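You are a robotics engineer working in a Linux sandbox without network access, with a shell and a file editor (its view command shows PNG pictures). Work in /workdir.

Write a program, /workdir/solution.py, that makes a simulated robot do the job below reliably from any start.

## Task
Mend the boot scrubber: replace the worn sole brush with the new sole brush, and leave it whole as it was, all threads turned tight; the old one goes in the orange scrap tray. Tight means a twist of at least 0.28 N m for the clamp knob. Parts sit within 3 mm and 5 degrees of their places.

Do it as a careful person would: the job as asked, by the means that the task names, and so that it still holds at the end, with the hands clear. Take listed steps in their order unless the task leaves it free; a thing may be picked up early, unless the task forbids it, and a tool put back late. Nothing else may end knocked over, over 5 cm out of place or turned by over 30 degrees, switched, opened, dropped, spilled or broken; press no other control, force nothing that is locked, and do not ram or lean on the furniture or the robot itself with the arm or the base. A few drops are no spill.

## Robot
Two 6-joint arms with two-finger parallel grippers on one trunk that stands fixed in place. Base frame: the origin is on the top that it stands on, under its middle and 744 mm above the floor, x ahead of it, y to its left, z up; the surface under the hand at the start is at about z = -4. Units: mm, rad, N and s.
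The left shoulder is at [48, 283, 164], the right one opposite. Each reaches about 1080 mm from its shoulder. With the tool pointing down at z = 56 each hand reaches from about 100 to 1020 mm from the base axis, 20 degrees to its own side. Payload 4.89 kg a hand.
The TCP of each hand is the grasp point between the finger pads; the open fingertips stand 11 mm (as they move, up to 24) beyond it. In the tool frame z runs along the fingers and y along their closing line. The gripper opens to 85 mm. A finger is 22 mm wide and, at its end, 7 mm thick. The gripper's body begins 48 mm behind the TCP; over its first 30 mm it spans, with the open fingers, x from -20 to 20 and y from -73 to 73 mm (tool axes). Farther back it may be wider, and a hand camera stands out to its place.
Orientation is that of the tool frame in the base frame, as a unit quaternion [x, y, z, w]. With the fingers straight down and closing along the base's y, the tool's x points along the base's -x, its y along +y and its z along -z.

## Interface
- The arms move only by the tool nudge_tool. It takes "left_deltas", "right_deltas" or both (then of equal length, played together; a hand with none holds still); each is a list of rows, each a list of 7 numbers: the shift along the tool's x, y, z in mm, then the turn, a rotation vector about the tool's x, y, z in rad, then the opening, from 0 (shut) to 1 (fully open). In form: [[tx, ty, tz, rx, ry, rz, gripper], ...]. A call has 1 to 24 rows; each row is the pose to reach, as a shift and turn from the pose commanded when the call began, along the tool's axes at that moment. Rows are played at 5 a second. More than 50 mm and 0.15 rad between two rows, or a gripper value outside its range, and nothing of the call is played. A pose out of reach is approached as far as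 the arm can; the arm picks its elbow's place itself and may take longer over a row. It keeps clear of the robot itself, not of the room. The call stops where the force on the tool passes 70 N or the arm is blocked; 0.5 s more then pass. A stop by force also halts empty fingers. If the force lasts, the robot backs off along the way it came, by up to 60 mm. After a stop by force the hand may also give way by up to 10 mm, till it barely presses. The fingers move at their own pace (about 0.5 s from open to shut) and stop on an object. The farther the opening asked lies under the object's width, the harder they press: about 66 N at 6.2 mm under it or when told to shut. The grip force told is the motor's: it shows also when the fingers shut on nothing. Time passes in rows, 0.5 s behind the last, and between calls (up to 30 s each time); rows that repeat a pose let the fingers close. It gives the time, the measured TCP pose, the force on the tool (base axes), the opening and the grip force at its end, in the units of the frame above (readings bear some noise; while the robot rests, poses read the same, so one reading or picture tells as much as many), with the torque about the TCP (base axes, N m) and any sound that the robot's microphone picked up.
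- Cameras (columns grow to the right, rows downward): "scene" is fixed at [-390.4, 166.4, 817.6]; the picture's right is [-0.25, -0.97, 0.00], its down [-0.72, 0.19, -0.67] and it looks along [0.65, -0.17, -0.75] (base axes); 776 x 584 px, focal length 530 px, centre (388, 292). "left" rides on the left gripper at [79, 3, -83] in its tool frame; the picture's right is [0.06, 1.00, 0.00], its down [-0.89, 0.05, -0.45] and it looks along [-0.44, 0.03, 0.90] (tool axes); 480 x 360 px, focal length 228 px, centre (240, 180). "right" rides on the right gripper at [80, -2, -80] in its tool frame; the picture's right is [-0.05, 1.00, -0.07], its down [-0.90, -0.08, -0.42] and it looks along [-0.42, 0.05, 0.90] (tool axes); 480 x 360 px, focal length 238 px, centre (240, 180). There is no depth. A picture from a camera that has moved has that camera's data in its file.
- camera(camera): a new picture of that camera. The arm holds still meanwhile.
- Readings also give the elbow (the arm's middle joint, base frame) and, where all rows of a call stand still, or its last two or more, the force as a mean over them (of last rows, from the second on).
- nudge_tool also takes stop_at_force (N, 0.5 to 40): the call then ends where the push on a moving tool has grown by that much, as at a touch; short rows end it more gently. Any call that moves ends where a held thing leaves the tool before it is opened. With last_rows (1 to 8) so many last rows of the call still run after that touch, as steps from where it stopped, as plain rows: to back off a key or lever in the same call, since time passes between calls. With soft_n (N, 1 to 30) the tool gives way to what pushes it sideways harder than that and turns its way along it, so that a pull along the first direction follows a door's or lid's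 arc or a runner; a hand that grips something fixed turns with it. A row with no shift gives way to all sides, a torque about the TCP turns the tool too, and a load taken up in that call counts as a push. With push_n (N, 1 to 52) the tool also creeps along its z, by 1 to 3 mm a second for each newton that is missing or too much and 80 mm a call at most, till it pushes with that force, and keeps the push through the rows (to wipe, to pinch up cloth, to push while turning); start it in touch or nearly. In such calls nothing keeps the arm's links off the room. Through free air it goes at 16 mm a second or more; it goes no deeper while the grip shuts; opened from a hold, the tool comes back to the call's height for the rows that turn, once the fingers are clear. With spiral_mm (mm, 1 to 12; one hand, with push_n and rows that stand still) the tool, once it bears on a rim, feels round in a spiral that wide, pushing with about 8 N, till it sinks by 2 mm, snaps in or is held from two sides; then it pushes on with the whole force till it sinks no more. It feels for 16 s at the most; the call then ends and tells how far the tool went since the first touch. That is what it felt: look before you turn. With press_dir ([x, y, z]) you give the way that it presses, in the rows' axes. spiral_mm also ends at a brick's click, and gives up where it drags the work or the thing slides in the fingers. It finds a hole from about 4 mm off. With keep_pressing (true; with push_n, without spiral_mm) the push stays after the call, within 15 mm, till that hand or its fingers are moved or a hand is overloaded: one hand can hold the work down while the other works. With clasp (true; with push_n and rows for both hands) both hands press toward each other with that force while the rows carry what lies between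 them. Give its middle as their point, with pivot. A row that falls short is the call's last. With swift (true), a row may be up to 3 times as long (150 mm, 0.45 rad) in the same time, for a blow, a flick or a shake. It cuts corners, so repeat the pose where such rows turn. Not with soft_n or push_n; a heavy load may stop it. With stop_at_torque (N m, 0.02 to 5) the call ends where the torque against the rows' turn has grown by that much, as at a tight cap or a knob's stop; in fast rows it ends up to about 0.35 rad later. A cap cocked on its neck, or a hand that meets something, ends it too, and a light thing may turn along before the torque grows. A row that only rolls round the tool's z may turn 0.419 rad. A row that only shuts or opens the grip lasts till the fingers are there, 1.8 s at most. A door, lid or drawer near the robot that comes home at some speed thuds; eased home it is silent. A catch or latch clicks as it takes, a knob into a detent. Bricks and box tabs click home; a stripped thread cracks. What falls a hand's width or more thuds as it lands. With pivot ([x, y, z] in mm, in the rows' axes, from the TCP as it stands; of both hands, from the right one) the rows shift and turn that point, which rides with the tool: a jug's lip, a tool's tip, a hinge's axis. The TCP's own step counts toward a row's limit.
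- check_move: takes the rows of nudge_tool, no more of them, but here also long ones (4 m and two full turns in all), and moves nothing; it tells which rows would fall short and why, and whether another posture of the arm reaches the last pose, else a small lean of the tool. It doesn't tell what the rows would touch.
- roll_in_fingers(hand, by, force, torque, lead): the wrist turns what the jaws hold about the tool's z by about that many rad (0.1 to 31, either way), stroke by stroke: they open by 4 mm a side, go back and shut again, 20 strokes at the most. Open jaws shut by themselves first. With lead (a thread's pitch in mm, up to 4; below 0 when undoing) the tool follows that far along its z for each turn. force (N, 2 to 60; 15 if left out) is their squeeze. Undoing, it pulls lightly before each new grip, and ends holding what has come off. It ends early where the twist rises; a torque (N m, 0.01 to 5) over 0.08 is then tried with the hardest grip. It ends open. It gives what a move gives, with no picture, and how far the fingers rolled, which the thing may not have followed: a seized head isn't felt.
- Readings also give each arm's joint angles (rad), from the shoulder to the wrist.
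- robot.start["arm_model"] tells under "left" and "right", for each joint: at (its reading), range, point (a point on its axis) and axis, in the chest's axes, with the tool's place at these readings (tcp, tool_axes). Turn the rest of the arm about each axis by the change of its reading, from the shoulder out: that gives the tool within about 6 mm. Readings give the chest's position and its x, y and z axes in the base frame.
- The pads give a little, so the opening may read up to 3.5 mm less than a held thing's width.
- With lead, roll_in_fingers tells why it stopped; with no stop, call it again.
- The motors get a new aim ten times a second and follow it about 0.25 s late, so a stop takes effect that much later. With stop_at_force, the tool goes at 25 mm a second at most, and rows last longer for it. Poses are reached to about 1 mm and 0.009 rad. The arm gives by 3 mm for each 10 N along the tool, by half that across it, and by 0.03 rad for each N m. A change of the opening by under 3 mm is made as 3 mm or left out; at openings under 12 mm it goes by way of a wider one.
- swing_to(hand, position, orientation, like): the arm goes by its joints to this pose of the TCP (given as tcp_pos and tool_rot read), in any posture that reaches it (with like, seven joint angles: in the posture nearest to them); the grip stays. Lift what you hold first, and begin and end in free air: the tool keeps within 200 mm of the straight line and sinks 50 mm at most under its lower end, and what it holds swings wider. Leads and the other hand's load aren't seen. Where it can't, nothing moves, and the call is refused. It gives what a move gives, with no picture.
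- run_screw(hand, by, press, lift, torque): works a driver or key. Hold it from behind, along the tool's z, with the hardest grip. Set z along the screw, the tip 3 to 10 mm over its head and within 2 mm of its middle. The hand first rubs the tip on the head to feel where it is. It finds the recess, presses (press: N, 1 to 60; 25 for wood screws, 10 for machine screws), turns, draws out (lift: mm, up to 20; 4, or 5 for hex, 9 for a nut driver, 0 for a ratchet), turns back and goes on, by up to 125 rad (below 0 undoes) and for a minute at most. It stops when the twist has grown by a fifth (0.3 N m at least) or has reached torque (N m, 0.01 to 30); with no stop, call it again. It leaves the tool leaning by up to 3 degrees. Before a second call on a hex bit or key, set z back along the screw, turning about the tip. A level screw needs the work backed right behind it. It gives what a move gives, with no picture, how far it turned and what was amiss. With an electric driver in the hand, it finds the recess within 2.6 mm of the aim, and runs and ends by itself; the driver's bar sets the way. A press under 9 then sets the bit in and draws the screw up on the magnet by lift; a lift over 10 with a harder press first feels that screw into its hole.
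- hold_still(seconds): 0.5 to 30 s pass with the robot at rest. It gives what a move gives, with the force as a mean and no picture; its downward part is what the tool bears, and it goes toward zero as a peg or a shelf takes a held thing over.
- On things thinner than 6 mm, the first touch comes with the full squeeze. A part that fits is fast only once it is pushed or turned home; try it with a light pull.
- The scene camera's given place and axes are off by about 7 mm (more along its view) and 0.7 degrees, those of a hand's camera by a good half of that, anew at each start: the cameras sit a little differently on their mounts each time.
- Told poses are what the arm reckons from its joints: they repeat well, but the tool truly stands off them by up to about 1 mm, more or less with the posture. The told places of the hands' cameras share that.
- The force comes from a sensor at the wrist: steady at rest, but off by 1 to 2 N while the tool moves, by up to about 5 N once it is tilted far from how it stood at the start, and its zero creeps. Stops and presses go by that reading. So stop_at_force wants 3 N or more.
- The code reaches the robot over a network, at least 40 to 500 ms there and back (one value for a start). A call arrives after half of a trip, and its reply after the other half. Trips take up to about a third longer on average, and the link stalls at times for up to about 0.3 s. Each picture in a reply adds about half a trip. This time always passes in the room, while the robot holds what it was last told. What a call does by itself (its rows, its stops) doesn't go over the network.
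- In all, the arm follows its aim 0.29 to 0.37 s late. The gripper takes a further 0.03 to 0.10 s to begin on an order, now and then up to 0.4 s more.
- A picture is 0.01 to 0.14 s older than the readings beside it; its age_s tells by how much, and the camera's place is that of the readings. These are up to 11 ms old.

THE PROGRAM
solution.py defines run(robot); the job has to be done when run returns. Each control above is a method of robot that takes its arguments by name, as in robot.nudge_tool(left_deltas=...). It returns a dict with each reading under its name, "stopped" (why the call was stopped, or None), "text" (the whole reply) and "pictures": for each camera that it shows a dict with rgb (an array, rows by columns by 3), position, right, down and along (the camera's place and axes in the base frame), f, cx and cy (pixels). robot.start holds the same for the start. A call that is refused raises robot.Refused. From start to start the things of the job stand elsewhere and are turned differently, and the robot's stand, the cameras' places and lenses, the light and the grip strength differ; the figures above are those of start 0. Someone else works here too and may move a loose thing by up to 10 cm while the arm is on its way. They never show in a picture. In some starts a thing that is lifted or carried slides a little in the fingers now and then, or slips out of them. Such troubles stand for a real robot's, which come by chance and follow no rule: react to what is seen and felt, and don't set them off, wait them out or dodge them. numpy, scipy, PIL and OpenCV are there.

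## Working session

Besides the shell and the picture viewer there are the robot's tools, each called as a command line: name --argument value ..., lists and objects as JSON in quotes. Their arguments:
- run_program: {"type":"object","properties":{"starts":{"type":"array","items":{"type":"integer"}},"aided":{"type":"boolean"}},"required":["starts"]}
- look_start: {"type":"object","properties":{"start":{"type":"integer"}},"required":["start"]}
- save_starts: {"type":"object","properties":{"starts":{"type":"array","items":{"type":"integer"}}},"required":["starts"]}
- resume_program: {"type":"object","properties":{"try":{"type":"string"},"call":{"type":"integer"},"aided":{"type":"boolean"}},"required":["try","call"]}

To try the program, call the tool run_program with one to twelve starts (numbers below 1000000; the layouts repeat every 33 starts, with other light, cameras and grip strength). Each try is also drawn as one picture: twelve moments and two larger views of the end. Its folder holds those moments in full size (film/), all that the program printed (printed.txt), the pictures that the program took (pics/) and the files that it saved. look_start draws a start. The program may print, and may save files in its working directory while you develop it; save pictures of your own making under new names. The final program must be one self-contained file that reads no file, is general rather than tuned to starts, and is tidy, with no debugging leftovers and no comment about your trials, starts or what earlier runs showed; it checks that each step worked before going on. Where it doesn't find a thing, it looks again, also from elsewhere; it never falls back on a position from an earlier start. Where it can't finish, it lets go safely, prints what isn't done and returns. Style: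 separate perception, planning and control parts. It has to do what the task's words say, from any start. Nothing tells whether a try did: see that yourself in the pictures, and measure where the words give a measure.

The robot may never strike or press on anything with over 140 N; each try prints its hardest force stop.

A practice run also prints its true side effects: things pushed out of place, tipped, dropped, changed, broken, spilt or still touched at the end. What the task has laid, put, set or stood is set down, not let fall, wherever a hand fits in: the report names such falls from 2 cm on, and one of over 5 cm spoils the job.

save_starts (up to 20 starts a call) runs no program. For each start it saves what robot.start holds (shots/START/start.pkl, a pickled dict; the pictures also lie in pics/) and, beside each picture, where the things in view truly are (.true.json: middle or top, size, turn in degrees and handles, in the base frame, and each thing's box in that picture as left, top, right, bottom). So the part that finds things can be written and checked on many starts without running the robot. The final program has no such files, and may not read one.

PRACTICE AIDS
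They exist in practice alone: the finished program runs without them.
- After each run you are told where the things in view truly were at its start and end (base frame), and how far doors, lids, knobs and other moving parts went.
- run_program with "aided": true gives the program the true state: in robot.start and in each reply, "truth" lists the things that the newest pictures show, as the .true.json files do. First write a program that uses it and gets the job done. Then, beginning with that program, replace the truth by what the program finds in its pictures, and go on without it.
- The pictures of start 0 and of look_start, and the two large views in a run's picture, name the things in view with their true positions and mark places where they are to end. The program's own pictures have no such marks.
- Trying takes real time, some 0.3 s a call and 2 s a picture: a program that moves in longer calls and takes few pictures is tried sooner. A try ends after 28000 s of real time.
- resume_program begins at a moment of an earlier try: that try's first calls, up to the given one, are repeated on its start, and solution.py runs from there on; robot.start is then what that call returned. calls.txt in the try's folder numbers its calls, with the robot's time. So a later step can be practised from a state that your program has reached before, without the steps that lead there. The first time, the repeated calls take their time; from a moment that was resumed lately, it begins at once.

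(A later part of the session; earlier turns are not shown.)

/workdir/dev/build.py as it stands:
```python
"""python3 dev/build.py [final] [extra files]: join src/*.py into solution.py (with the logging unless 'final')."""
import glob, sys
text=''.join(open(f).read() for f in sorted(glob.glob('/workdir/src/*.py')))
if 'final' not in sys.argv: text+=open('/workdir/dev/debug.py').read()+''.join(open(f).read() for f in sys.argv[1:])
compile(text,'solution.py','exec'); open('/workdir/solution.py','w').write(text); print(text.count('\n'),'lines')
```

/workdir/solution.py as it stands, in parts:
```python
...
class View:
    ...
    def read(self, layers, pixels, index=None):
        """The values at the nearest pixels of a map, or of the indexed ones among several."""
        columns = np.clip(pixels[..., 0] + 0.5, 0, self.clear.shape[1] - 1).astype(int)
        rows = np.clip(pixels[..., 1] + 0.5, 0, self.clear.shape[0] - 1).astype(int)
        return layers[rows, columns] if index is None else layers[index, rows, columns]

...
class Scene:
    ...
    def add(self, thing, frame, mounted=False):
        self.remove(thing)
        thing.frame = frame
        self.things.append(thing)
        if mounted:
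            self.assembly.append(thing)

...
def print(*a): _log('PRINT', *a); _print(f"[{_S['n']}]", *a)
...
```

```bash
cd /workdir; cat src/c_search.py src/c_tracking.py
```

```text
def sweep(views, thing, others, radius, step, yaws):
    """The best match among the thing's poses within the radius and at these turns."""
    steps = np.arange(-(radius // step), radius // step + 1) * step
    shifts = grid(steps, steps, 0).reshape(-1, 1, 3)
    best = (-np.inf, thing)
    for yaw in yaws:
        guess, scores = thing.turned(yaw), np.zeros(len(shifts))
        for view in views:
            outline = Outline(view, guess, others, spacing=7)
            gap = max(2.0, 0.9 * step * view.focal / np.linalg.norm(guess.frame[:3, 3] - view.eye))
            contrast, seen = outline.contrast(view.project(outline.points + shifts), gap)
            scores += (contrast - 0.15 * seen).sum(1)
        scores = ndimage.gaussian_filter(scores.reshape(len(steps), -1), 0.6, mode="nearest").ravel()
        if scores.max() > best[0]:
            best = (scores.max(), guess.at(shifted(guess.frame, shifts[scores.argmax(), 0])))
    return best[1]


def fitted(views, thing, others, doubt=0, reaches=(10, 7, 5, 3, 2), rise=0, tilt=0):
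    """A refitted copy of a thing, after its merit less the doubt.  Height and tilt stay unless they are left free."""
    guess, looks = replace(thing), LOOKS[thing.kind]
    pivot = flat_pose(*guess.middle[:2], guess.frame[2, 3], yaw_of(guess.frame))
    freedom = Freedom([guess], pivot, (20, 20, rise), (tilt, tilt, 0.2), looks.size, looks.stretch)
    refine(views, [freedom], others, reaches)
    return merit(views, guess, others) - doubt, guess


def peaks_of(heat, points, count):
    peaks = (heat == ndimage.maximum_filter(heat, 7)) & (heat > max(0.01, 0.25 * heat.max()))
    return points[peaks][np.argsort(-heat[peaks])][:count]


def lumps(views, looks, foot, others):
    """Points over the surroundings of a foot point where all views show a colour that no known thing accounts for."""
    steps = np.arange(-160, 161, 8)
    points = foot + np.stack([grid(steps, steps, z) for z in np.arange(8, 150, 8)], 2)
    colours = [COLOUR_INDEX[colour] for colour in looks.colours]
    solids = [solid for other in others for solid in other.solids()]
    akin = [replace(solid, half=solid.half + 4) for other in others for solid in other.solids()
            if other.kind in ("mast", "leaflet") or KINSHIP[COLOUR_INDEX[solid.colour], colours].any()]
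    logs = np.zeros(points.shape[:-1])
    for view in views:
        telling = view.sees(points, solids) & (cast(akin, view.eye, unit(points - view.eye))[1] < 0)
        logs += np.log(np.where(telling, view.read(view.shares[colours].max(0), view.project(points)), 0.15) + 0.01)
    heat = ndimage.gaussian_filter(np.exp(logs / len(views)) - 0.15, looks.width / 12, mode="nearest")
    return peaks_of(heat, points, 2)


class Ground:
    """A map of the table: where it is bare, and how far it reaches."""
    CELL = 5.0

    def __init__(self, views, height):
        self.height = height
        self.points = grid(np.arange(-350, 1000, self.CELL), np.arange(-950, 950, self.CELL), height)
        plain = np.zeros(self.points.shape[:2], bool)
        for view in views:
            table = (view.shares[COLOUR_INDEX["table"]] > 0.7) & (view.blurred.min(-1) < 248) & view.clear
            plain |= view.read(ndimage.binary_erosion(table), view.project(self.points))
        patches, count = ndimage.label(ndimage.binary_opening(plain, iterations=2))
        ahead = (np.abs(self.points[..., 0] - 300) < 200) & (np.abs(self.points[..., 1]) < 350)
        self.bare = np.isin(patches, np.flatnonzero(np.bincount(patches[ahead], minlength=count + 1)[1:] > 100) + 1)
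        self.fit_top()

    def fit_top(self):
        """Fit a rectangle round the bare parts; a wall is taken to stand at its far side."""
        if not self.bare.any():
            raise Trouble("the table was not found")
        hull = cv2.convexHull(np.float32(self.points[self.bare][:, :2]))[:, 0]
        sides = hull - np.roll(hull, 1, 0)
        yaws = np.radians(np.arange(-45, 45, 0.5))
        askew = wrapped(np.arctan2(sides[:, 1], sides[:, 0]) - yaws[:, None], np.pi / 2)
        axes = turn(Z * yaws[(np.exp(-(askew / 0.04) ** 2) @ np.linalg.norm(sides, axis=1)).argmax()])[:, :2]
        square = self.points @ axes
        low, high = square[self.bare].min(0), square[self.bare].max(0)
        self.top = ((square >= low) & (square <= high)).all(-1)
        self.backward, self.wall = axes[:, 0], high[0]

    def cells(self, points):
        cells = np.rint((points[..., :2] - self.points[0, 0, :2]) / self.CELL).astype(np.int32)
        return tuple(np.moveaxis(np.clip(cells, 0, np.int32(self.bare.shape) - 1), -1, 0))

    def footprints(self, things):
        covered = np.zeros(self.bare.shape, np.uint8)
        for solid in (solid for thing in things for solid in thing.solids()):
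            cv2.fillConvexPoly(covered, cv2.convexHull(np.column_stack(self.cells(solid.lattice(1e3))[::-1])), 1)
        return covered > 0

    def room(self, free):
        return ndimage.distance_transform_edt(free) * self.CELL

    def spots_coloured(self, views, colours, height, width, others):
        """Places on the table, best first, over which these colours show and no known thing explains them."""
        points = self.points[::2, ::2] + height * Z
        solids = [replace(solid, half=solid.half + 4) for other in others for solid in other.solids()]
        inside = ndimage.binary_dilation(self.top[::2, ::2], iterations=6)
        shares, count = np.zeros((len(colours), *inside.shape)), np.full(inside.shape, 0.3)
        for view in views:
            valid = inside & view.sees(points)
            valid[valid] = cast(solids, view.eye, unit(points[valid] - view.eye))[1] < 0
            shares += [valid * view.read(view.shares, view.project(points), COLOUR_INDEX[colour]) for colour in colours]
            count += valid
        blur = width / (2 * self.CELL)
        heat = ndimage.gaussian_filter(shares / count, (0, blur, blur)).prod(0) ** (1 / len(colours))
        return peaks_of(heat, points - height * Z, 3)


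@dataclass
class Looks:
    """How to tell a kind of thing from afar, how far its size is in doubt, and how it may have tipped over."""
    colours: tuple
    height: float
    width: float
    radius: float
    period: float
    turns: int
    size: float = 0.0
    stretch: float = 0.0
    tips: tuple = ()

    @property
    def yaws(self):
        return (np.arange(self.turns) / self.turns - 0.5) * self.period

    @property
    def step(self):
        return 2 + self.width / 7


SOLE_TIPS = (1.7 * X, -1.7 * X, np.pi * X, 0.3 * Y, -0.3 * Y)
FRAME_TIPS = (0.4 * X, -0.4 * X, 0.3 * Y, -0.3 * Y)
BLOCK_TIPS = (0.7 * Y, *(np.pi / 2 * np.array([X, -X, Y, -Y, 2 * Y])))
KNOB_TIPS = (np.pi * X, *(turn(k * np.pi / 3 * Z) @ X * np.pi / 2 for k in range(6)))
LOOKS = {
    "leaflet": Looks(("steel", "steel", "green"), 130, 70, 220, 2 * np.pi, 48, 0.05),
    "scrubber": Looks(("black", "steel", "wood"), 60, 50, 110, 2 * np.pi, 36, 0.05),
    "tray": Looks(("orange",), 20, 40, 90, np.pi, 18, 0.04, 0.05),
    "new brush": Looks(("red",), 25, 25, 70, np.pi, 18, tips=SOLE_TIPS),
    "worn brush": Looks(("black", "worn"), 20, 25, 70, np.pi, 18, tips=SOLE_TIPS),
    "frame": Looks(("steel",), 3, 40, 110, np.pi, 18, tips=FRAME_TIPS),
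    "side brush": Looks(("wood",), 40, 25, 45, 2 * np.pi, 30, tips=BLOCK_TIPS),
    "knob": Looks(("grey",), 18, 12, 25, np.pi / 3, 4, tips=KNOB_TIPS),
}

# How far a part can be shifted and turned from its seat while it is on the base.
PLAY = {
    "worn brush": ((0.5, 0.5, 0), (0, 0, 0.005)),
    "new brush": ((0.5, 0.5, 0), (0, 0, 0.005)),
    "frame": ((1, 1, 0), (0, 0, 0.01)),
    "side brush": ((1, 1, 0), (0, 0, 0.05)),
    "knob": ((0.3, 0.3, 2), (0, 0, 0.3)),
}
TABLE_HEIGHT = -4.0


class Scene:
    """What stands where: the table, the things on it, and those of them that make up the scrubber."""

    def __init__(self, views, needs_leaflet=True):
        for lens in {view.lens for view in views}:
            lens.learn_table([view for view in views if view.lens is lens])
        self.ground = Ground(views, TABLE_HEIGHT)
        self.things, self.assembly = [Thing("mast", np.eye(4))], []
        leaflet, scrubber = Thing("leaflet", np.eye(4)), Thing("scrubber", np.eye(4))
        for thing in (leaflet, scrubber):
            if not self.discover(views, thing) and (thing is scrubber or needs_leaflet):
                raise Trouble(f"the {thing.kind} was not found")
        refine(views, [Freedom([scrubber], scrubber.frame, (20, 20, 8), (0, 0, 0.2), 0.05)], self.things,
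               (14, 10, 6, 4, 3), calibrate=True)
        self.things.remove(scrubber)
        self.base = replace(scrubber, kind="base")
        self.assembly = [self.base] + [Thing(kind, np.eye(4), scrubber.scale, seat) for kind, seat in SEATS]
        for part in self.assembly[1:]:
            part.frame = self.seat_of(part)
        self.things += self.assembly
        self.ground.points[..., 2] = self.ground.height = self.base.frame[2, 3]

    def seat_of(self, part):
        return self.base.frame @ pose(part.seat[:3, 3] * self.base.scale, part.seat[:3, :3])

    def besides(self, thing):
        return [other for other in self.things if other is not thing]

    def remove(self, thing):
        self.things = self.besides(thing)
        self.assembly = [part for part in self.assembly if part is not thing]

    @contextmanager
    def without(self, things, instead=()):
        """The scene as it would be with these things gone, and others there instead."""
        kept, self.things = self.things, [thing for thing in self.things if thing not in things] + list(instead)
        yield
        self.things = kept

    def parts_of(self, host):
        return self.assembly if host is self.base else [host]

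    def add(self, thing, frame, mounted=False):
        self.remove(thing)
        thing.frame = frame
        self.things.append(thing)
        if mounted:
            self.assembly.append(thing)

    def adopt(self, thing, fits):
        """Move a thing to the best of the fits, if that is good enough."""
        evidence, best = max(fits, key=lambda fit: fit[0], default=(0, None))
        if evidence > 0:
            thing.scale, thing.stretch = best.scale, best.stretch
            self.add(thing, best.like(thing.frame), self.is_seated(best))
            if thing in self.assembly:
                thing.frame[:2, 3] = self.seat_of(thing)[:2, 3]
        return evidence > 0

    def is_seated(self, part):
        if part.seat is None:
            return False
        seat = self.seat_of(part)
        (x, y, z), spin = step_between(seat, part.like(seat))
        if part.kind == "knob":
            return np.hypot(x, y) < 5 and z < THREAD_LENGTH + 6 and tilt_of(part.frame) < 0.3
        return np.linalg.norm((x, y, z)) < 6 and np.linalg.norm(spin) < 0.09

    def holds(self, host, part):
        """Whether a part lies as it should in the tray or on the base; a knob does so only once it is tightened."""
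        if host is self.base:
            return part in self.assembly and part.kind != "knob"
        inner, outer = (np.abs(apply(inverse(host.frame), thing.points(1e3))) for thing in (part, host))
        return bool((inner.max(0) < outer.max(0))[:2].all() and inner[:, 2].min() < 10)

    def hints(self, views, thing):
        looks = LOOKS[thing.kind]
        return self.ground.spots_coloured(views, looks.colours, looks.height, looks.width, self.besides(thing))

    def discover(self, views, thing):
        """Look all over the table for a thing that stands upright."""
        looks, others, fits = LOOKS[thing.kind], self.besides(thing), []
        for spot, size in itertools.product(self.hints(views, thing), {1 - looks.size, 1 + looks.size}):
            yaws, laid = looks.yaws, replace(thing, scale=thing.scale * size).laid(spot, np.eye(3))
            if thing.kind in ("leaflet", "scrubber"):
                yaws = yaws[np.sin(yaws - np.arctan2(spot[1], spot[0])) < 0]
            guess = sweep(views, laid, others, looks.radius, looks.step, yaws)
            if self.ground.top[self.ground.cells(guess.points(40))].mean() > 0.4:
                fits.append(fitted(views, guess, others))
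        return self.adopt(thing, fits)

    def identify(self, views, thing, foot):
        """Look about a point of the table for a thing, however it may have come to rest."""
        looks, fits = LOOKS[thing.kind], []
        others = [other for other in self.besides(thing) if other.gaps(np.append(foot, 250)[None]) < 0]

        def weigh(likelihood, evidence, fit):
            if evidence > 0 and fit.bottom > foot[2] - 5:
                likelihood -= 0.025 * tilt_of(fit.frame)
                fits.append((likelihood * coverage(views, fit, others) * support(views, fit, others)[0], fit))

        if thing.seat is not None:
            if np.linalg.norm(foot - self.base.frame[:3, 3]) < 200:
                self.track_assembly(views)
            knob = thing.kind == "knob"
            seated = sweep(views, thing.at(self.seat_of(thing)), others, 0, 1, looks.yaws if knob else [0])
            weigh(1.03, *fitted(views, seated, others, -4, (6, 4, 2, 2), rise=5 * knob))
        for lump, tip in itertools.product(lumps(views, looks, foot, others), (0 * Z, *looks.tips)):
            laid = thing.laid(np.append(lump[:2], foot[2]), turn(yaw_of(thing.frame) * Z) @ turn(tip))
            height = (lump - laid.middle)[2]
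            for rise in (0, height)[:1 + (height > 8)]:
                guess = sweep(views, laid.at(shifted(laid.frame, rise * Z)), [], looks.radius, looks.step, looks.yaws)
                weigh(0.96, *fitted(views, guess, others, 6, (14, 10, 7, 5, 3, 2), rise=20, tilt=0.3))
                if not rise and not tip.any():
                    weigh(1.0, *fitted(views, guess, others))
        return self.adopt(thing, fits)

    def track(self, views, thing, held=()):
        """Look for a thing where it was last seen, and round about."""
        looks, others = LOOKS.get(thing.kind), self.besides(thing) + list(held)
        if thing in self.assembly:
            self.track_assembly(views, held)
        else:
            moved = sweep(views, thing, others, 110, looks.step, looks.yaws)
            self.adopt(thing, [fitted(views, thing, others, 0, (3, 2, 2)), fitted(views, thing, others, 3),
                               fitted(views, moved, others, 10)])
        return support(views, thing, others)[0] > 0.4

    def set_assembly(self, frames):
        for part, frame in zip(self.assembly, frames):
            part.frame = frame

    def refit_assembly(self, views, held=(), reaches=(8, 5, 3, 2, 2), calibrate=False):
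        """Refit the base with the parts on it, each of which has some play."""
        size, rise = (0.02, 5) if calibrate else (0, 0)
        shift, spin = reaches[0] / 2, reaches[0] / 400
        freedoms = [Freedom(self.assembly, self.base.frame, (shift, shift, rise), (0, 0, spin), size)]
        for part in self.assembly[1:]:
            if part.kind == "knob":
                part.frame = sweep(views, part, self.besides(part), 0, 1, LOOKS["knob"].yaws).frame
            freedoms.append(Freedom([part], part.frame, *PLAY[part.kind]))
        refine(views, freedoms, self.things + list(held), reaches, calibrate)
        self.ground.points[..., 2] = self.ground.height = self.base.frame[2, 3]

    def track_assembly(self, views, held=()):
        """Refit the scrubber close by, or farther off where the views speak clearly for that."""
        best = known = [part.frame for part in self.assembly]
        moved = sweep(views, self.base, self.besides(self.base) + list(held), 110, 6, np.arange(-3, 4) / 10)
        most, near, far = 0, np.eye(4), moved.frame @ inverse(self.base.frame)
        for motion, reaches, doubt in ((near, (3, 2, 2), 0), (near, (8, 5, 3, 2, 2), 12),
                                       (near, (20, 14, 8, 5, 3, 2), 20), (far, (14, 8, 5, 3, 2), 30)):
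            self.set_assembly([motion @ frame for frame in known])
            self.refit_assembly(views, held, reaches)
            merits = [merit(views, part, self.besides(part) + list(held)) for part in self.assembly]
            evidence = np.maximum(merits, 0).sum() - doubt
            if evidence > most:
                most, best = evidence, [part.frame for part in self.assembly]
        self.set_assembly(best)

    def track_held(self, view, thing):
        """Refit a thing that may have slid or turned between the pads; a small change is not believed."""
        knob = thing.kind == "knob"
        guess = sweep([view], thing, self.things, 0, 1, LOOKS["knob"].yaws if knob else [0])
        play = ((0, 0, 5), (0, 0, 0.2)) if knob else ((3, 0.5, 4), (0.01, 0.05, 0.01))
        refine([view], [Freedom([guess], view.tool, *play)], self.things, (12, 8, 5, 3, 2))
        change = np.linalg.norm(guess.middle - thing.middle) + 60 * np.linalg.norm((guess.frame - thing.frame)[:3, 2])
        if change < 4.5 or merit([view], guess, self.things) < 0:
            return thing
        return thing.at(shifted(thing.frame, guess.middle - thing.middle)) if knob else guess

    def hiding_places(self, views):
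        """The middles of the largest parts of the table that none of the views shows."""
        ground = self.ground
        hidden = ground.top & ~ground.footprints(self.things)
        solids = [solid for thing in self.things for solid in thing.solids()]
        for view in views:
            hidden[hidden] = ~view.sees(ground.points[hidden] + 10 * Z, solids)
        room = ground.room(hidden)
        peaks = (room == ndimage.maximum_filter(room, 31)) & (room > 12)
        return ground.points[peaks][np.argsort(-room[peaks])]
```

```bash
cd /workdir; python3 dev/build.py final; python3 - <<'EOF'
import ast,re,collections
s=open('solution.py').read(); t=ast.parse(s)
words=collections.Counter(re.findall(r'[A-Za-z_][A-Za-z_0-9]*',s))
names=set()
for n in ast.walk(t):
    if isinstance(n,(ast.FunctionDef,ast.ClassDef)): names.add(n.name)
    if isinstance(n,ast.Name) and isinstance(n.ctx,ast.Store): names.add(n.id)
    if isinstance(n,ast.Attribute) and isinstance(n.ctx,ast.Store): names.add(n.attr)
    if isinstance(n,ast.alias): names.add(n.asname or n.name)
print('used once:',[n for n in names if words[n]<2])
for f in ast.walk(t):
    if isinstance(f,ast.FunctionDef):
        loads={n.id for n in ast.walk(f) if isinstance(n,ast.Name) and isinstance(n.ctx,ast.Load)}
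        st={n.id for n in ast.walk(f) if isinstance(n,ast.Name) and isinstance(n.ctx,ast.Store)}|{a.arg for a in f.args.args}
        u=st-loads-{'_','self'}
        if u: print(f.name,u)
print(re.findall(r'.*(?:open\(|truth|pickle|\.json|_log|trial|start \d).*',s)); print(max(map(len,s.split('\n'))))
EOF
cp solution.py dev/final_041.py
```

```text
2099 lines
used once: ['__post_init__']
[]
120
```

run_program --starts '[1024,1025,1026,1027,1028,1029,1030,1031,1032,1033,1034,1035]'

```text
start 1024: the program ran to its end; ended at 873 s after 337 calls; force stops 0; side effects: none; picture: runs/041_start1024/film.png
truly, at the start (base frame, mm): scrubber base middle [283.0, -62.0, 63.0], turned -105.0 degrees; new sole brush middle [320.0, -336.0, 17.0], turned -8.0 degrees; scraper frame middle [283.0, -62.0, 42.0], turned -105.0 degrees; side brush middle [306.0, 27.0, 69.0], turned -105.0 degrees; side brush middle [260.0, -150.0, 69.0], turned 75.0 degrees; clamp knob middle [311.0, 45.0, 125.0], turned 71.0 degrees; clamp knob middle [255.0, -169.0, 125.0], turned 100.0 degrees; worn sole brush middle [283.0, -62.0, 30.0], turned -105.0 degrees; orange scrap tray top [468.0, 198.0, 0.0], turned -92.0 degrees; scrap tray middle [468.0, 198.0, 13.0], turned -92.0 degrees; scrubber leaflet middle [617.0, -165.0, 135.0], turned -94.0 degrees
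truly, at the end (base frame, mm): scrubber base middle [283.0, -63.0, 63.0], turned -105.0 degrees; new sole brush middle [284.0, -63.0, 30.0], turned -105.0 degrees; scraper frame middle [283.0, -63.0, 42.0], turned -105.0 degrees; side brush middle [305.0, 25.0, 69.0], turned -104.0 degrees; side brush middle [259.0, -151.0, 69.0], turned 75.0 degrees; clamp knob middle [311.0, 44.0, 124.0], turned -71.0 degrees; clamp knob middle [255.0, -170.0, 124.0], turned -14.0 degrees; worn sole brush middle [466.0, 198.0, 21.0], turned -2.0 degrees; orange scrap tray top [468.0, 198.0, 0.0], turned -92.0 degrees; scrap tray middle [468.0, 198.0, 13.0], turned -92.0 degrees
A clamp knob is tightened to 0.57 N m.
A clamp knob is tightened to 0.68 N m.

start 1025: the program ran to its end; ended at 895 s after 359 calls; force stops 0; side effects: none; picture: runs/041_start1025/film.png
truly, at the start (base frame, mm): scrubber base middle [252.0, -19.0, 58.0], turned -79.0 degrees; new sole brush middle [362.0, -215.0, 17.0], turned -161.0 degrees; scraper frame middle [252.0, -19.0, 39.0], turned -79.0 degrees; side brush middle [237.0, 61.0, 64.0], turned -79.0 degrees; side brush middle [268.0, -99.0, 64.0], turned 101.0 degrees; clamp knob middle [233.0, 78.0, 113.0], turned -79.0 degrees; clamp knob middle [271.0, -116.0, 113.0], turned -79.0 degrees; worn sole brush middle [252.0, -19.0, 29.0], turned -79.0 degrees; orange scrap tray top [272.0, 246.0, 3.0], turned -72.0 degrees; scrubber leaflet middle [528.0, -5.0, 139.0], turned -73.0 degrees; scrap tray middle [272.0, 246.0, 17.0], turned -72.0 degrees
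truly, at the end (base frame, mm): scrubber base middle [252.0, -19.0, 58.0], turned -79.0 degrees; new sole brush middle [251.0, -19.0, 29.0], turned 101.0 degrees; scraper frame middle [252.0, -19.0, 39.0], turned -79.0 degrees; side brush middle [236.0, 61.0, 64.0], turned -79.0 degrees; side brush middle [268.0, -98.0, 64.0], turned 101.0 degrees; clamp knob middle [233.0, 78.0, 113.0], turned 52.0 degrees; clamp knob middle [271.0, -115.0, 113.0], turned 34.0 degrees; worn sole brush middle [270.0, 247.0, 22.0], turned 18.0 degrees; scrap tray middle [272.0, 246.0, 17.0], turned -72.0 degrees
Trying again: the new brush slipped out of the fingers.
A clamp knob is tightened to 0.60 N m.
A clamp knob is tightened to 0.71 N m.

start 1026: the program ran to its end; ended at 934 s after 359 calls; force stops 0; side effects: none; picture: runs/041_start1026/film.png
truly, at the start (base frame, mm): scrubber base middle [155.0, -44.0, 58.0], turned -101.0 degrees; new sole brush middle [12.0, -265.0, 12.0], turned -22.0 degrees; scraper frame middle [155.0, -44.0, 37.0], turned -101.0 degrees; side brush middle [172.0, 46.0, 64.0], turned -101.0 degrees; side brush middle [137.0, -135.0, 64.0], turned 79.0 degrees; clamp knob middle [176.0, 64.0, 121.0], turned -48.0 degrees; clamp knob middle [134.0, -153.0, 122.0], turned -94.0 degrees; worn sole brush middle [155.0, -44.0, 25.0], turned -101.0 degrees; orange scrap tray top [300.0, 190.0, -5.0], turned -113.0 degrees; scrubber leaflet middle [422.0, -252.0, 119.0], turned -118.0 degrees
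truly, at the end (base frame, mm): scrubber base middle [154.0, -44.0, 58.0], turned -101.0 degrees; new sole brush middle [154.0, -45.0, 25.0], turned -101.0 degrees; scraper frame middle [154.0, -45.0, 37.0], turned -101.0 degrees; side brush middle [172.0, 46.0, 64.0], turned -101.0 degrees; side brush middle [136.0, -135.0, 64.0], turned 79.0 degrees; clamp knob middle [175.0, 65.0, 119.0], turned 128.0 degrees; clamp knob middle [133.0, -153.0, 119.0], turned 126.0 degrees; worn sole brush middle [299.0, 191.0, 16.0], turned -22.0 degrees; orange scrap tray top [300.0, 190.0, -5.0], turned -113.0 degrees; scrubber leaflet middle [422.0, -252.0, 119.0], turned -118.0 degrees; scrap tray middle [300.0, 190.0, 8.0], turned -113.0 degrees
A clamp knob is tightened to 0.64 N m.
A clamp knob is tightened to 0.60 N m.

start 1027: the program ran to its end; ended at 820 s after 358 calls; force stops 0; side effects: none; picture: runs/041_start1027/film.png
truly, at the start (base frame, mm): scrubber base middle [162.0, -3.0, 61.0], turned -81.0 degrees; new sole brush middle [212.0, -304.0, 19.0], turned 45.0 degrees; scraper frame middle [162.0, -3.0, 42.0], turned -81.0 degrees; side brush middle [149.0, 81.0, 67.0], turned -81.0 degrees; side brush middle [175.0, -86.0, 67.0], turned 99.0 degrees; clamp knob middle [146.0, 98.0, 117.0], turned -81.0 degrees; clamp knob middle [177.0, -104.0, 117.0], turned -81.0 degrees; worn sole brush middle [162.0, -3.0, 30.0], turned -81.0 degrees; orange scrap tray top [245.0, 280.0, 3.0], turned -51.0 degrees; scrubber leaflet middle [536.0, 128.0, 125.0], turned -78.0 degrees; scrap tray middle [245.0, 280.0, 16.0], turned -51.0 degrees
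truly, at the end (base frame, mm): scrubber base middle [160.0, -2.0, 61.0], turned -81.0 degrees; new sole brush middle [159.0, -3.0, 30.0], turned -80.0 degrees; scraper frame middle [159.0, -3.0, 42.0], turned -81.0 degrees; side brush middle [146.0, 81.0, 67.0], turned -81.0 degrees; side brush middle [173.0, -87.0, 67.0], turned 99.0 degrees; clamp knob middle [144.0, 99.0, 117.0], turned -37.0 degrees; clamp knob middle [176.0, -103.0, 117.0], turned -82.0 degrees; worn sole brush middle [254.0, 287.0, 22.0], turned 38.0 degrees; orange scrap tray top [245.0, 279.0, 3.0], turned -51.0 degrees; scrap tray middle [245.0, 279.0, 16.0], turned -51.0 degrees; scrubber leaflet middle [536.0, 128.0, 125.0], turned -78.0 degrees
A clamp knob is tightened to 0.62 N m.
A clamp knob is tightened to 0.60 N m.

start 1028: the program ran to its end; ended at 908 s after 337 calls; force stops 0; side effects: none; picture: runs/041_start1028/film.png
truly, at the start (base frame, mm): scrubber base middle [277.0, -145.0, 58.0], turned -90.0 degrees; new sole brush middle [231.0, -397.0, 14.0], turned -105.0 degrees; scraper frame middle [277.0, -145.0, 38.0], turned -90.0 degrees; side brush middle [277.0, -58.0, 64.0], turned -90.0 degrees; side brush middle [277.0, -233.0, 64.0], turned 90.0 degrees; clamp knob middle [276.0, -251.0, 117.0], turned -116.0 degrees; worn sole brush middle [277.0, -145.0, 26.0], turned -90.0 degrees; orange scrap tray top [269.0, 191.0, -2.0], turned -97.0 degrees; scrubber leaflet middle [610.0, -199.0, 117.0], turned -89.0 degrees
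truly, at the end (base frame, mm): scrubber base middle [276.0, -145.0, 58.0], turned -90.0 degrees; new sole brush middle [276.0, -146.0, 26.0], turned 90.0 degrees; scraper frame middle [275.0, -146.0, 38.0], turned -90.0 degrees; side brush middle [276.0, -59.0, 64.0], turned -91.0 degrees; side brush middle [275.0, -234.0, 64.0], turned 90.0 degrees; clamp knob middle [276.0, -40.0, 116.0], turned 66.0 degrees; clamp knob middle [275.0, -251.0, 116.0], turned -55.0 degrees; worn sole brush middle [273.0, 192.0, 18.0], turned -8.0 degrees; orange scrap tray top [269.0, 191.0, -2.0], turned -97.0 degrees; scrap tray middle [269.0, 191.0, 11.0], turned -97.0 degrees; scrubber leaflet middle [610.0, -199.0, 117.0], turned -89.0 degrees
A clamp knob is tightened to 0.71 N m.
A clamp knob is tightened to 0.65 N m.

start 1029: the program ran to its end; ended at 839 s after 341 calls; force stops 0; side effects: none; picture: runs/041_start1029/film.png
truly, at the start (base frame, mm): scrubber base middle [259.0, -138.0, 63.0], turned -120.0 degrees; new sole brush middle [256.0, -428.0, 18.0], turned 120.0 degrees; scraper frame middle [259.0, -138.0, 42.0], turned -120.0 degrees; side brush middle [303.0, -62.0, 68.0], turned -120.0 degrees; side brush middle [215.0, -215.0, 68.0], turned 60.0 degrees; clamp knob middle [312.0, -46.0, 123.0], turned 25.0 degrees; clamp knob middle [206.0, -230.0, 121.0], turned -120.0 degrees; worn sole brush middle [259.0, -138.0, 30.0], turned -120.0 degrees; orange scrap tray top [274.0, 140.0, 2.0], turned -87.0 degrees; scrubber leaflet middle [586.0, -139.0, 124.0], turned -93.0 degrees; scrap tray middle [274.0, 140.0, 16.0], turned -87.0 degrees
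truly, at the end (base frame, mm): scrubber base middle [259.0, -138.0, 63.0], turned -120.0 degrees; new sole brush middle [259.0, -138.0, 30.0], turned 60.0 degrees; scraper frame middle [260.0, -138.0, 42.0], turned -120.0 degrees; side brush middle [302.0, -62.0, 68.0], turned -120.0 degrees; side brush middle [215.0, -215.0, 68.0], turned 60.0 degrees; clamp knob middle [312.0, -46.0, 121.0], turned 164.0 degrees; clamp knob middle [206.0, -230.0, 121.0], turned -140.0 degrees; worn sole brush middle [274.0, 140.0, 22.0], turned -177.0 degrees; orange scrap tray top [274.0, 140.0, 2.0], turned -87.0 degrees
A clamp knob is tightened to 0.58 N m.
A clamp knob is tightened to 0.66 N m.

start 1030: the program ran to its end; ended at 760 s after 322 calls; force stops 0; side effects: none; picture: runs/041_start1030/film.png
truly, at the start (base frame, mm): scrubber base middle [259.0, -19.0, 57.0], turned -83.0 degrees; new sole brush middle [297.0, -345.0, 16.0], turned 65.0 degrees; scraper frame middle [259.0, -19.0, 38.0], turned -83.0 degrees; side brush middle [249.0, 61.0, 62.0], turned -83.0 degrees; side brush middle [268.0, -100.0, 62.0], turned 97.0 degrees; clamp knob middle [247.0, 78.0, 111.0], turned 82.0 degrees; clamp knob middle [270.0, -116.0, 111.0], turned -168.0 degrees; worn sole brush middle [259.0, -19.0, 27.0], turned -83.0 degrees; scrubber leaflet middle [470.0, -59.0, 132.0], turned -83.0 degrees; scrap tray middle [243.0, 256.0, 14.0], turned -103.0 degrees
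truly, at the end (base frame, mm): scrubber base middle [259.0, -20.0, 57.0], turned -82.0 degrees; new sole brush middle [259.0, -21.0, 27.0], turned -82.0 degrees; scraper frame middle [258.0, -20.0, 38.0], turned -82.0 degrees; side brush middle [247.0, 60.0, 62.0], turned -82.0 degrees; side brush middle [268.0, -100.0, 62.0], turned 98.0 degrees; clamp knob middle [246.0, 77.0, 110.0], turned 135.0 degrees; clamp knob middle [272.0, -117.0, 110.0], turned -108.0 degrees; worn sole brush middle [244.0, 258.0, 20.0], turned -13.0 degrees; orange scrap tray top [243.0, 256.0, 1.0], turned -103.0 degrees; scrap tray middle [243.0, 256.0, 14.0], turned -103.0 degrees
A clamp knob is tightened to 0.62 N m.
A clamp knob is tightened to 0.58 N m.

start 1031: the program ran to its end; ended at 811 s after 331 calls; force stops 0; side effects: none; picture: runs/041_start1031/film.png
truly, at the start (base frame, mm): scrubber base middle [306.0, -44.0, 59.0], turned -86.0 degrees; new sole brush middle [198.0, -297.0, 13.0], turned -179.0 degrees; scraper frame middle [306.0, -44.0, 38.0], turned -86.0 degrees; side brush middle [300.0, 48.0, 65.0], turned -86.0 degrees; side brush middle [311.0, -136.0, 65.0], turned 94.0 degrees; clamp knob middle [299.0, 67.0, 121.0], turned -153.0 degrees; clamp knob middle [313.0, -155.0, 120.0], turned -86.0 degrees; worn sole brush middle [306.0, -44.0, 25.0], turned -86.0 degrees; scrubber leaflet middle [573.0, -147.0, 128.0], turned -91.0 degrees; scrap tray middle [311.0, 233.0, 8.0], turned -103.0 degrees
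truly, at the end (base frame, mm): scrubber base middle [305.0, -44.0, 59.0], turned -86.0 degrees; new sole brush middle [306.0, -44.0, 25.0], turned 94.0 degrees; scraper frame middle [304.0, -44.0, 38.0], turned -86.0 degrees; side brush middle [299.0, 48.0, 65.0], turned -86.0 degrees; side brush middle [311.0, -135.0, 65.0], turned 94.0 degrees; clamp knob middle [298.0, 67.0, 120.0], turned -50.0 degrees; clamp knob middle [312.0, -155.0, 120.0], turned -51.0 degrees; worn sole brush middle [310.0, 235.0, 16.0], turned -12.0 degrees; orange scrap tray top [311.0, 233.0, -5.0], turned -103.0 degrees; scrap tray middle [311.0, 233.0, 8.0], turned -103.0 degrees; scrubber leaflet middle [573.0, -147.0, 128.0], turned -91.0 degrees
A clamp knob is tightened to 0.72 N m.
A clamp knob is tightened to 0.71 N m.

start 1032: the program ran to its end; ended at 861 s after 361 calls; force stops 0; side effects: none; picture: runs/041_start1032/film.png
truly, at the start (base frame, mm): scrubber base middle [355.0, -57.0, 61.0], turned -92.0 degrees; new sole brush middle [249.0, -397.0, 17.0], turned 32.0 degrees; scraper frame middle [355.0, -57.0, 41.0], turned -92.0 degrees; side brush middle [358.0, 30.0, 67.0], turned -92.0 degrees; side brush middle [352.0, -144.0, 67.0], turned 88.0 degrees; clamp knob middle [359.0, 48.0, 119.0], turned -92.0 degrees; clamp knob middle [352.0, -162.0, 121.0], turned 93.0 degrees; worn sole brush middle [355.0, -57.0, 29.0], turned -92.0 degrees; scrubber leaflet middle [579.0, -148.0, 124.0], turned -86.0 degrees; scrap tray middle [334.0, 200.0, 16.0], turned -109.0 degrees
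truly, at the end (base frame, mm): scrubber base middle [354.0, -56.0, 61.0], turned -92.0 degrees; new sole brush middle [353.0, -56.0, 29.0], turned -92.0 degrees; scraper frame middle [354.0, -57.0, 41.0], turned -92.0 degrees; side brush middle [356.0, 31.0, 67.0], turned -92.0 degrees; side brush middle [351.0, -144.0, 67.0], turned 89.0 degrees; clamp knob middle [357.0, 49.0, 119.0], turned 30.0 degrees; clamp knob middle [351.0, -161.0, 119.0], turned -87.0 degrees; worn sole brush middle [335.0, 200.0, 21.0], turned -19.0 degrees; orange scrap tray top [334.0, 200.0, 1.0], turned -109.0 degrees; scrap tray middle [334.0, 200.0, 16.0], turned -109.0 degrees; scrubber leaflet middle [579.0, -148.0, 124.0], turned -86.0 degrees
Trying again: the new brush has been moved.
A clamp knob is tightened to 0.76 N m.
A clamp knob is tightened to 0.58 N m.

start 1033: the program ran to its end; ended at 923 s after 362 calls; force stops 0; side effects: none; picture: runs/041_start1033/film.png
truly, at the start (base frame, mm): scrubber base middle [309.0, -153.0, 52.0], turned -96.0 degrees; new sole brush middle [241.0, -419.0, 10.0], turned 121.0 degrees; scraper frame middle [309.0, -153.0, 33.0], turned -96.0 degrees; side brush middle [317.0, -71.0, 57.0], turned -96.0 degrees; side brush middle [301.0, -235.0, 57.0], turned 84.0 degrees; clamp knob middle [319.0, -54.0, 107.0], turned -96.0 degrees; clamp knob middle [299.0, -252.0, 107.0], turned -96.0 degrees; worn sole brush middle [309.0, -153.0, 22.0], turned -96.0 degrees; orange scrap tray top [224.0, 122.0, -5.0], turned -88.0 degrees; scrubber leaflet middle [548.0, -151.0, 122.0], turned -100.0 degrees; scrap tray middle [224.0, 122.0, 9.0], turned -88.0 degrees
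truly, at the end (base frame, mm): scrubber base middle [308.0, -153.0, 52.0], turned -96.0 degrees; new sole brush middle [308.0, -152.0, 22.0], turned 84.0 degrees; scraper frame middle [308.0, -154.0, 33.0], turned -96.0 degrees; side brush middle [318.0, -71.0, 57.0], turned -96.0 degrees; side brush middle [299.0, -236.0, 57.0], turned 84.0 degrees; clamp knob middle [318.0, -54.0, 107.0], turned -18.0 degrees; clamp knob middle [298.0, -252.0, 107.0], turned -23.0 degrees; worn sole brush middle [224.0, 122.0, 14.0], turned -179.0 degrees; orange scrap tray top [224.0, 122.0, -5.0], turned -88.0 degrees; scrubber leaflet middle [548.0, -151.0, 122.0], turned -100.0 degrees
Trying again: the side brush slipped out of the fingers.
A clamp knob is tightened to 0.58 N m.
A clamp knob is tightened to 0.61 N m.

start 1034: the program ran to its end; ended at 855 s after 359 calls; force stops 0; side effects: none; picture: runs/041_start1034/film.png
truly, at the start (base frame, mm): scrubber base middle [279.0, -67.0, 66.0], turned -81.0 degrees; new sole brush middle [356.0, -309.0, 19.0], turned -163.0 degrees; scraper frame middle [279.0, -67.0, 44.0], turned -81.0 degrees; side brush middle [264.0, 26.0, 72.0], turned -81.0 degrees; side brush middle [294.0, -160.0, 72.0], turned 99.0 degrees; clamp knob middle [261.0, 46.0, 129.0], turned 149.0 degrees; clamp knob middle [297.0, -179.0, 128.0], turned -81.0 degrees; worn sole brush middle [279.0, -67.0, 32.0], turned -81.0 degrees; orange scrap tray top [293.0, 182.0, 1.0], turned -81.0 degrees; scrubber leaflet middle [564.0, -150.0, 135.0], turned -78.0 degrees; scrap tray middle [293.0, 182.0, 14.0], turned -81.0 degrees
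truly, at the end (base frame, mm): scrubber base middle [278.0, -67.0, 66.0], turned -81.0 degrees; new sole brush middle [278.0, -68.0, 32.0], turned 99.0 degrees; scraper frame middle [278.0, -66.0, 44.0], turned -81.0 degrees; side brush middle [263.0, 26.0, 72.0], turned -81.0 degrees; side brush middle [292.0, -160.0, 72.0], turned 99.0 degrees; clamp knob middle [261.0, 45.0, 128.0], turned 171.0 degrees; clamp knob middle [296.0, -179.0, 128.0], turned -138.0 degrees; worn sole brush middle [297.0, 183.0, 23.0], turned -171.0 degrees; orange scrap tray top [293.0, 182.0, 1.0], turned -81.0 degrees; scrubber leaflet middle [564.0, -150.0, 135.0], turned -78.0 degrees; scrap tray middle [293.0, 182.0, 14.0], turned -81.0 degrees
Trying again: the frame slipped out of the fingers.
A clamp knob is tightened to 0.63 N m.
A clamp knob is tightened to 0.57 N m.

start 1035: the program ran to its end; ended at 864 s after 361 calls; force stops 0; side effects: none; picture: runs/041_start1035/film.png
truly, at the start (base frame, mm): scrubber base middle [219.0, -107.0, 59.0], turned -76.0 degrees; new sole brush middle [311.0, -384.0, 17.0], turned -92.0 degrees; scraper frame middle [219.0, -107.0, 39.0], turned -76.0 degrees; side brush middle [198.0, -25.0, 65.0], turned -76.0 degrees; side brush middle [240.0, -189.0, 65.0], turned 104.0 degrees; clamp knob middle [193.0, -8.0, 115.0], turned -76.0 degrees; clamp knob middle [244.0, -206.0, 116.0], turned 24.0 degrees; worn sole brush middle [219.0, -107.0, 28.0], turned -76.0 degrees; orange scrap tray top [74.0, 170.0, 1.0], turned -81.0 degrees; scrubber leaflet middle [491.0, -136.0, 135.0], turned -88.0 degrees
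truly, at the end (base frame, mm): scrubber base middle [218.0, -108.0, 59.0], turned -76.0 degrees; new sole brush middle [218.0, -108.0, 28.0], turned 104.0 degrees; scraper frame middle [219.0, -107.0, 39.0], turned -76.0 degrees; side brush middle [198.0, -26.0, 65.0], turned -76.0 degrees; side brush middle [238.0, -190.0, 65.0], turned 104.0 degrees; clamp knob middle [193.0, -9.0, 115.0], turned 16.0 degrees; clamp knob middle [243.0, -207.0, 115.0], turned -171.0 degrees; worn sole brush middle [73.0, 170.0, 20.0], turned 9.0 degrees; orange scrap tray top [74.0, 170.0, 1.0], turned -81.0 degrees; scrubber leaflet middle [491.0, -136.0, 135.0], turned -88.0 degrees
Trying again: the side brush slipped out of the fingers.
A clamp knob is tightened to 0.59 N m.
A clamp knob is tightened to 0.71 N m.
```

View /workdir/runs/041_start1035/film.png

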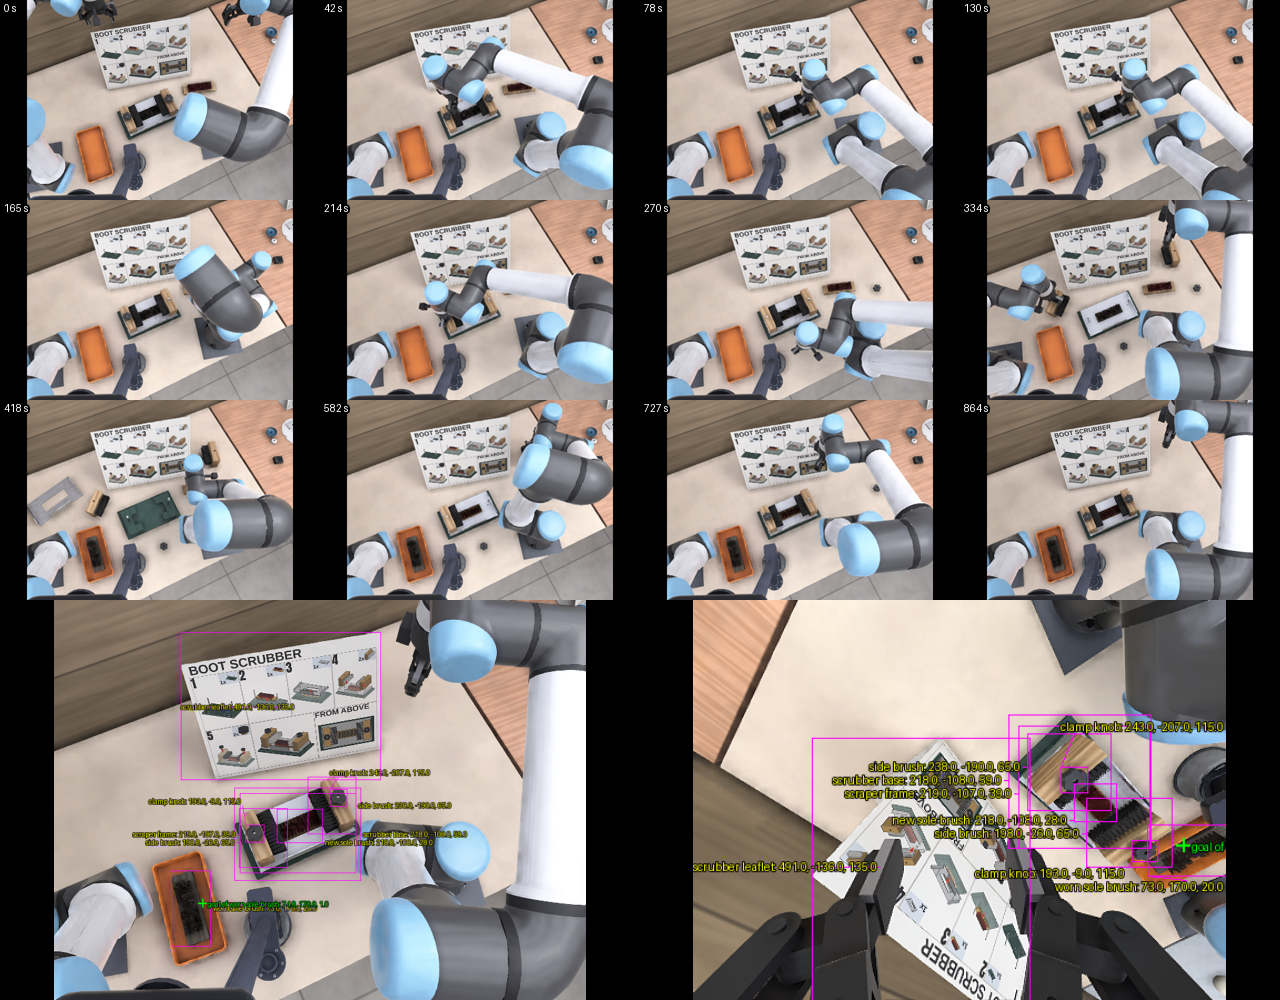

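```bash
cd /workdir; cmp solution.py dev/final_041.py && cmp solution.py runs/041_start1035/solution.py && echo "same file as was run"
```

```text
same file as was run
```

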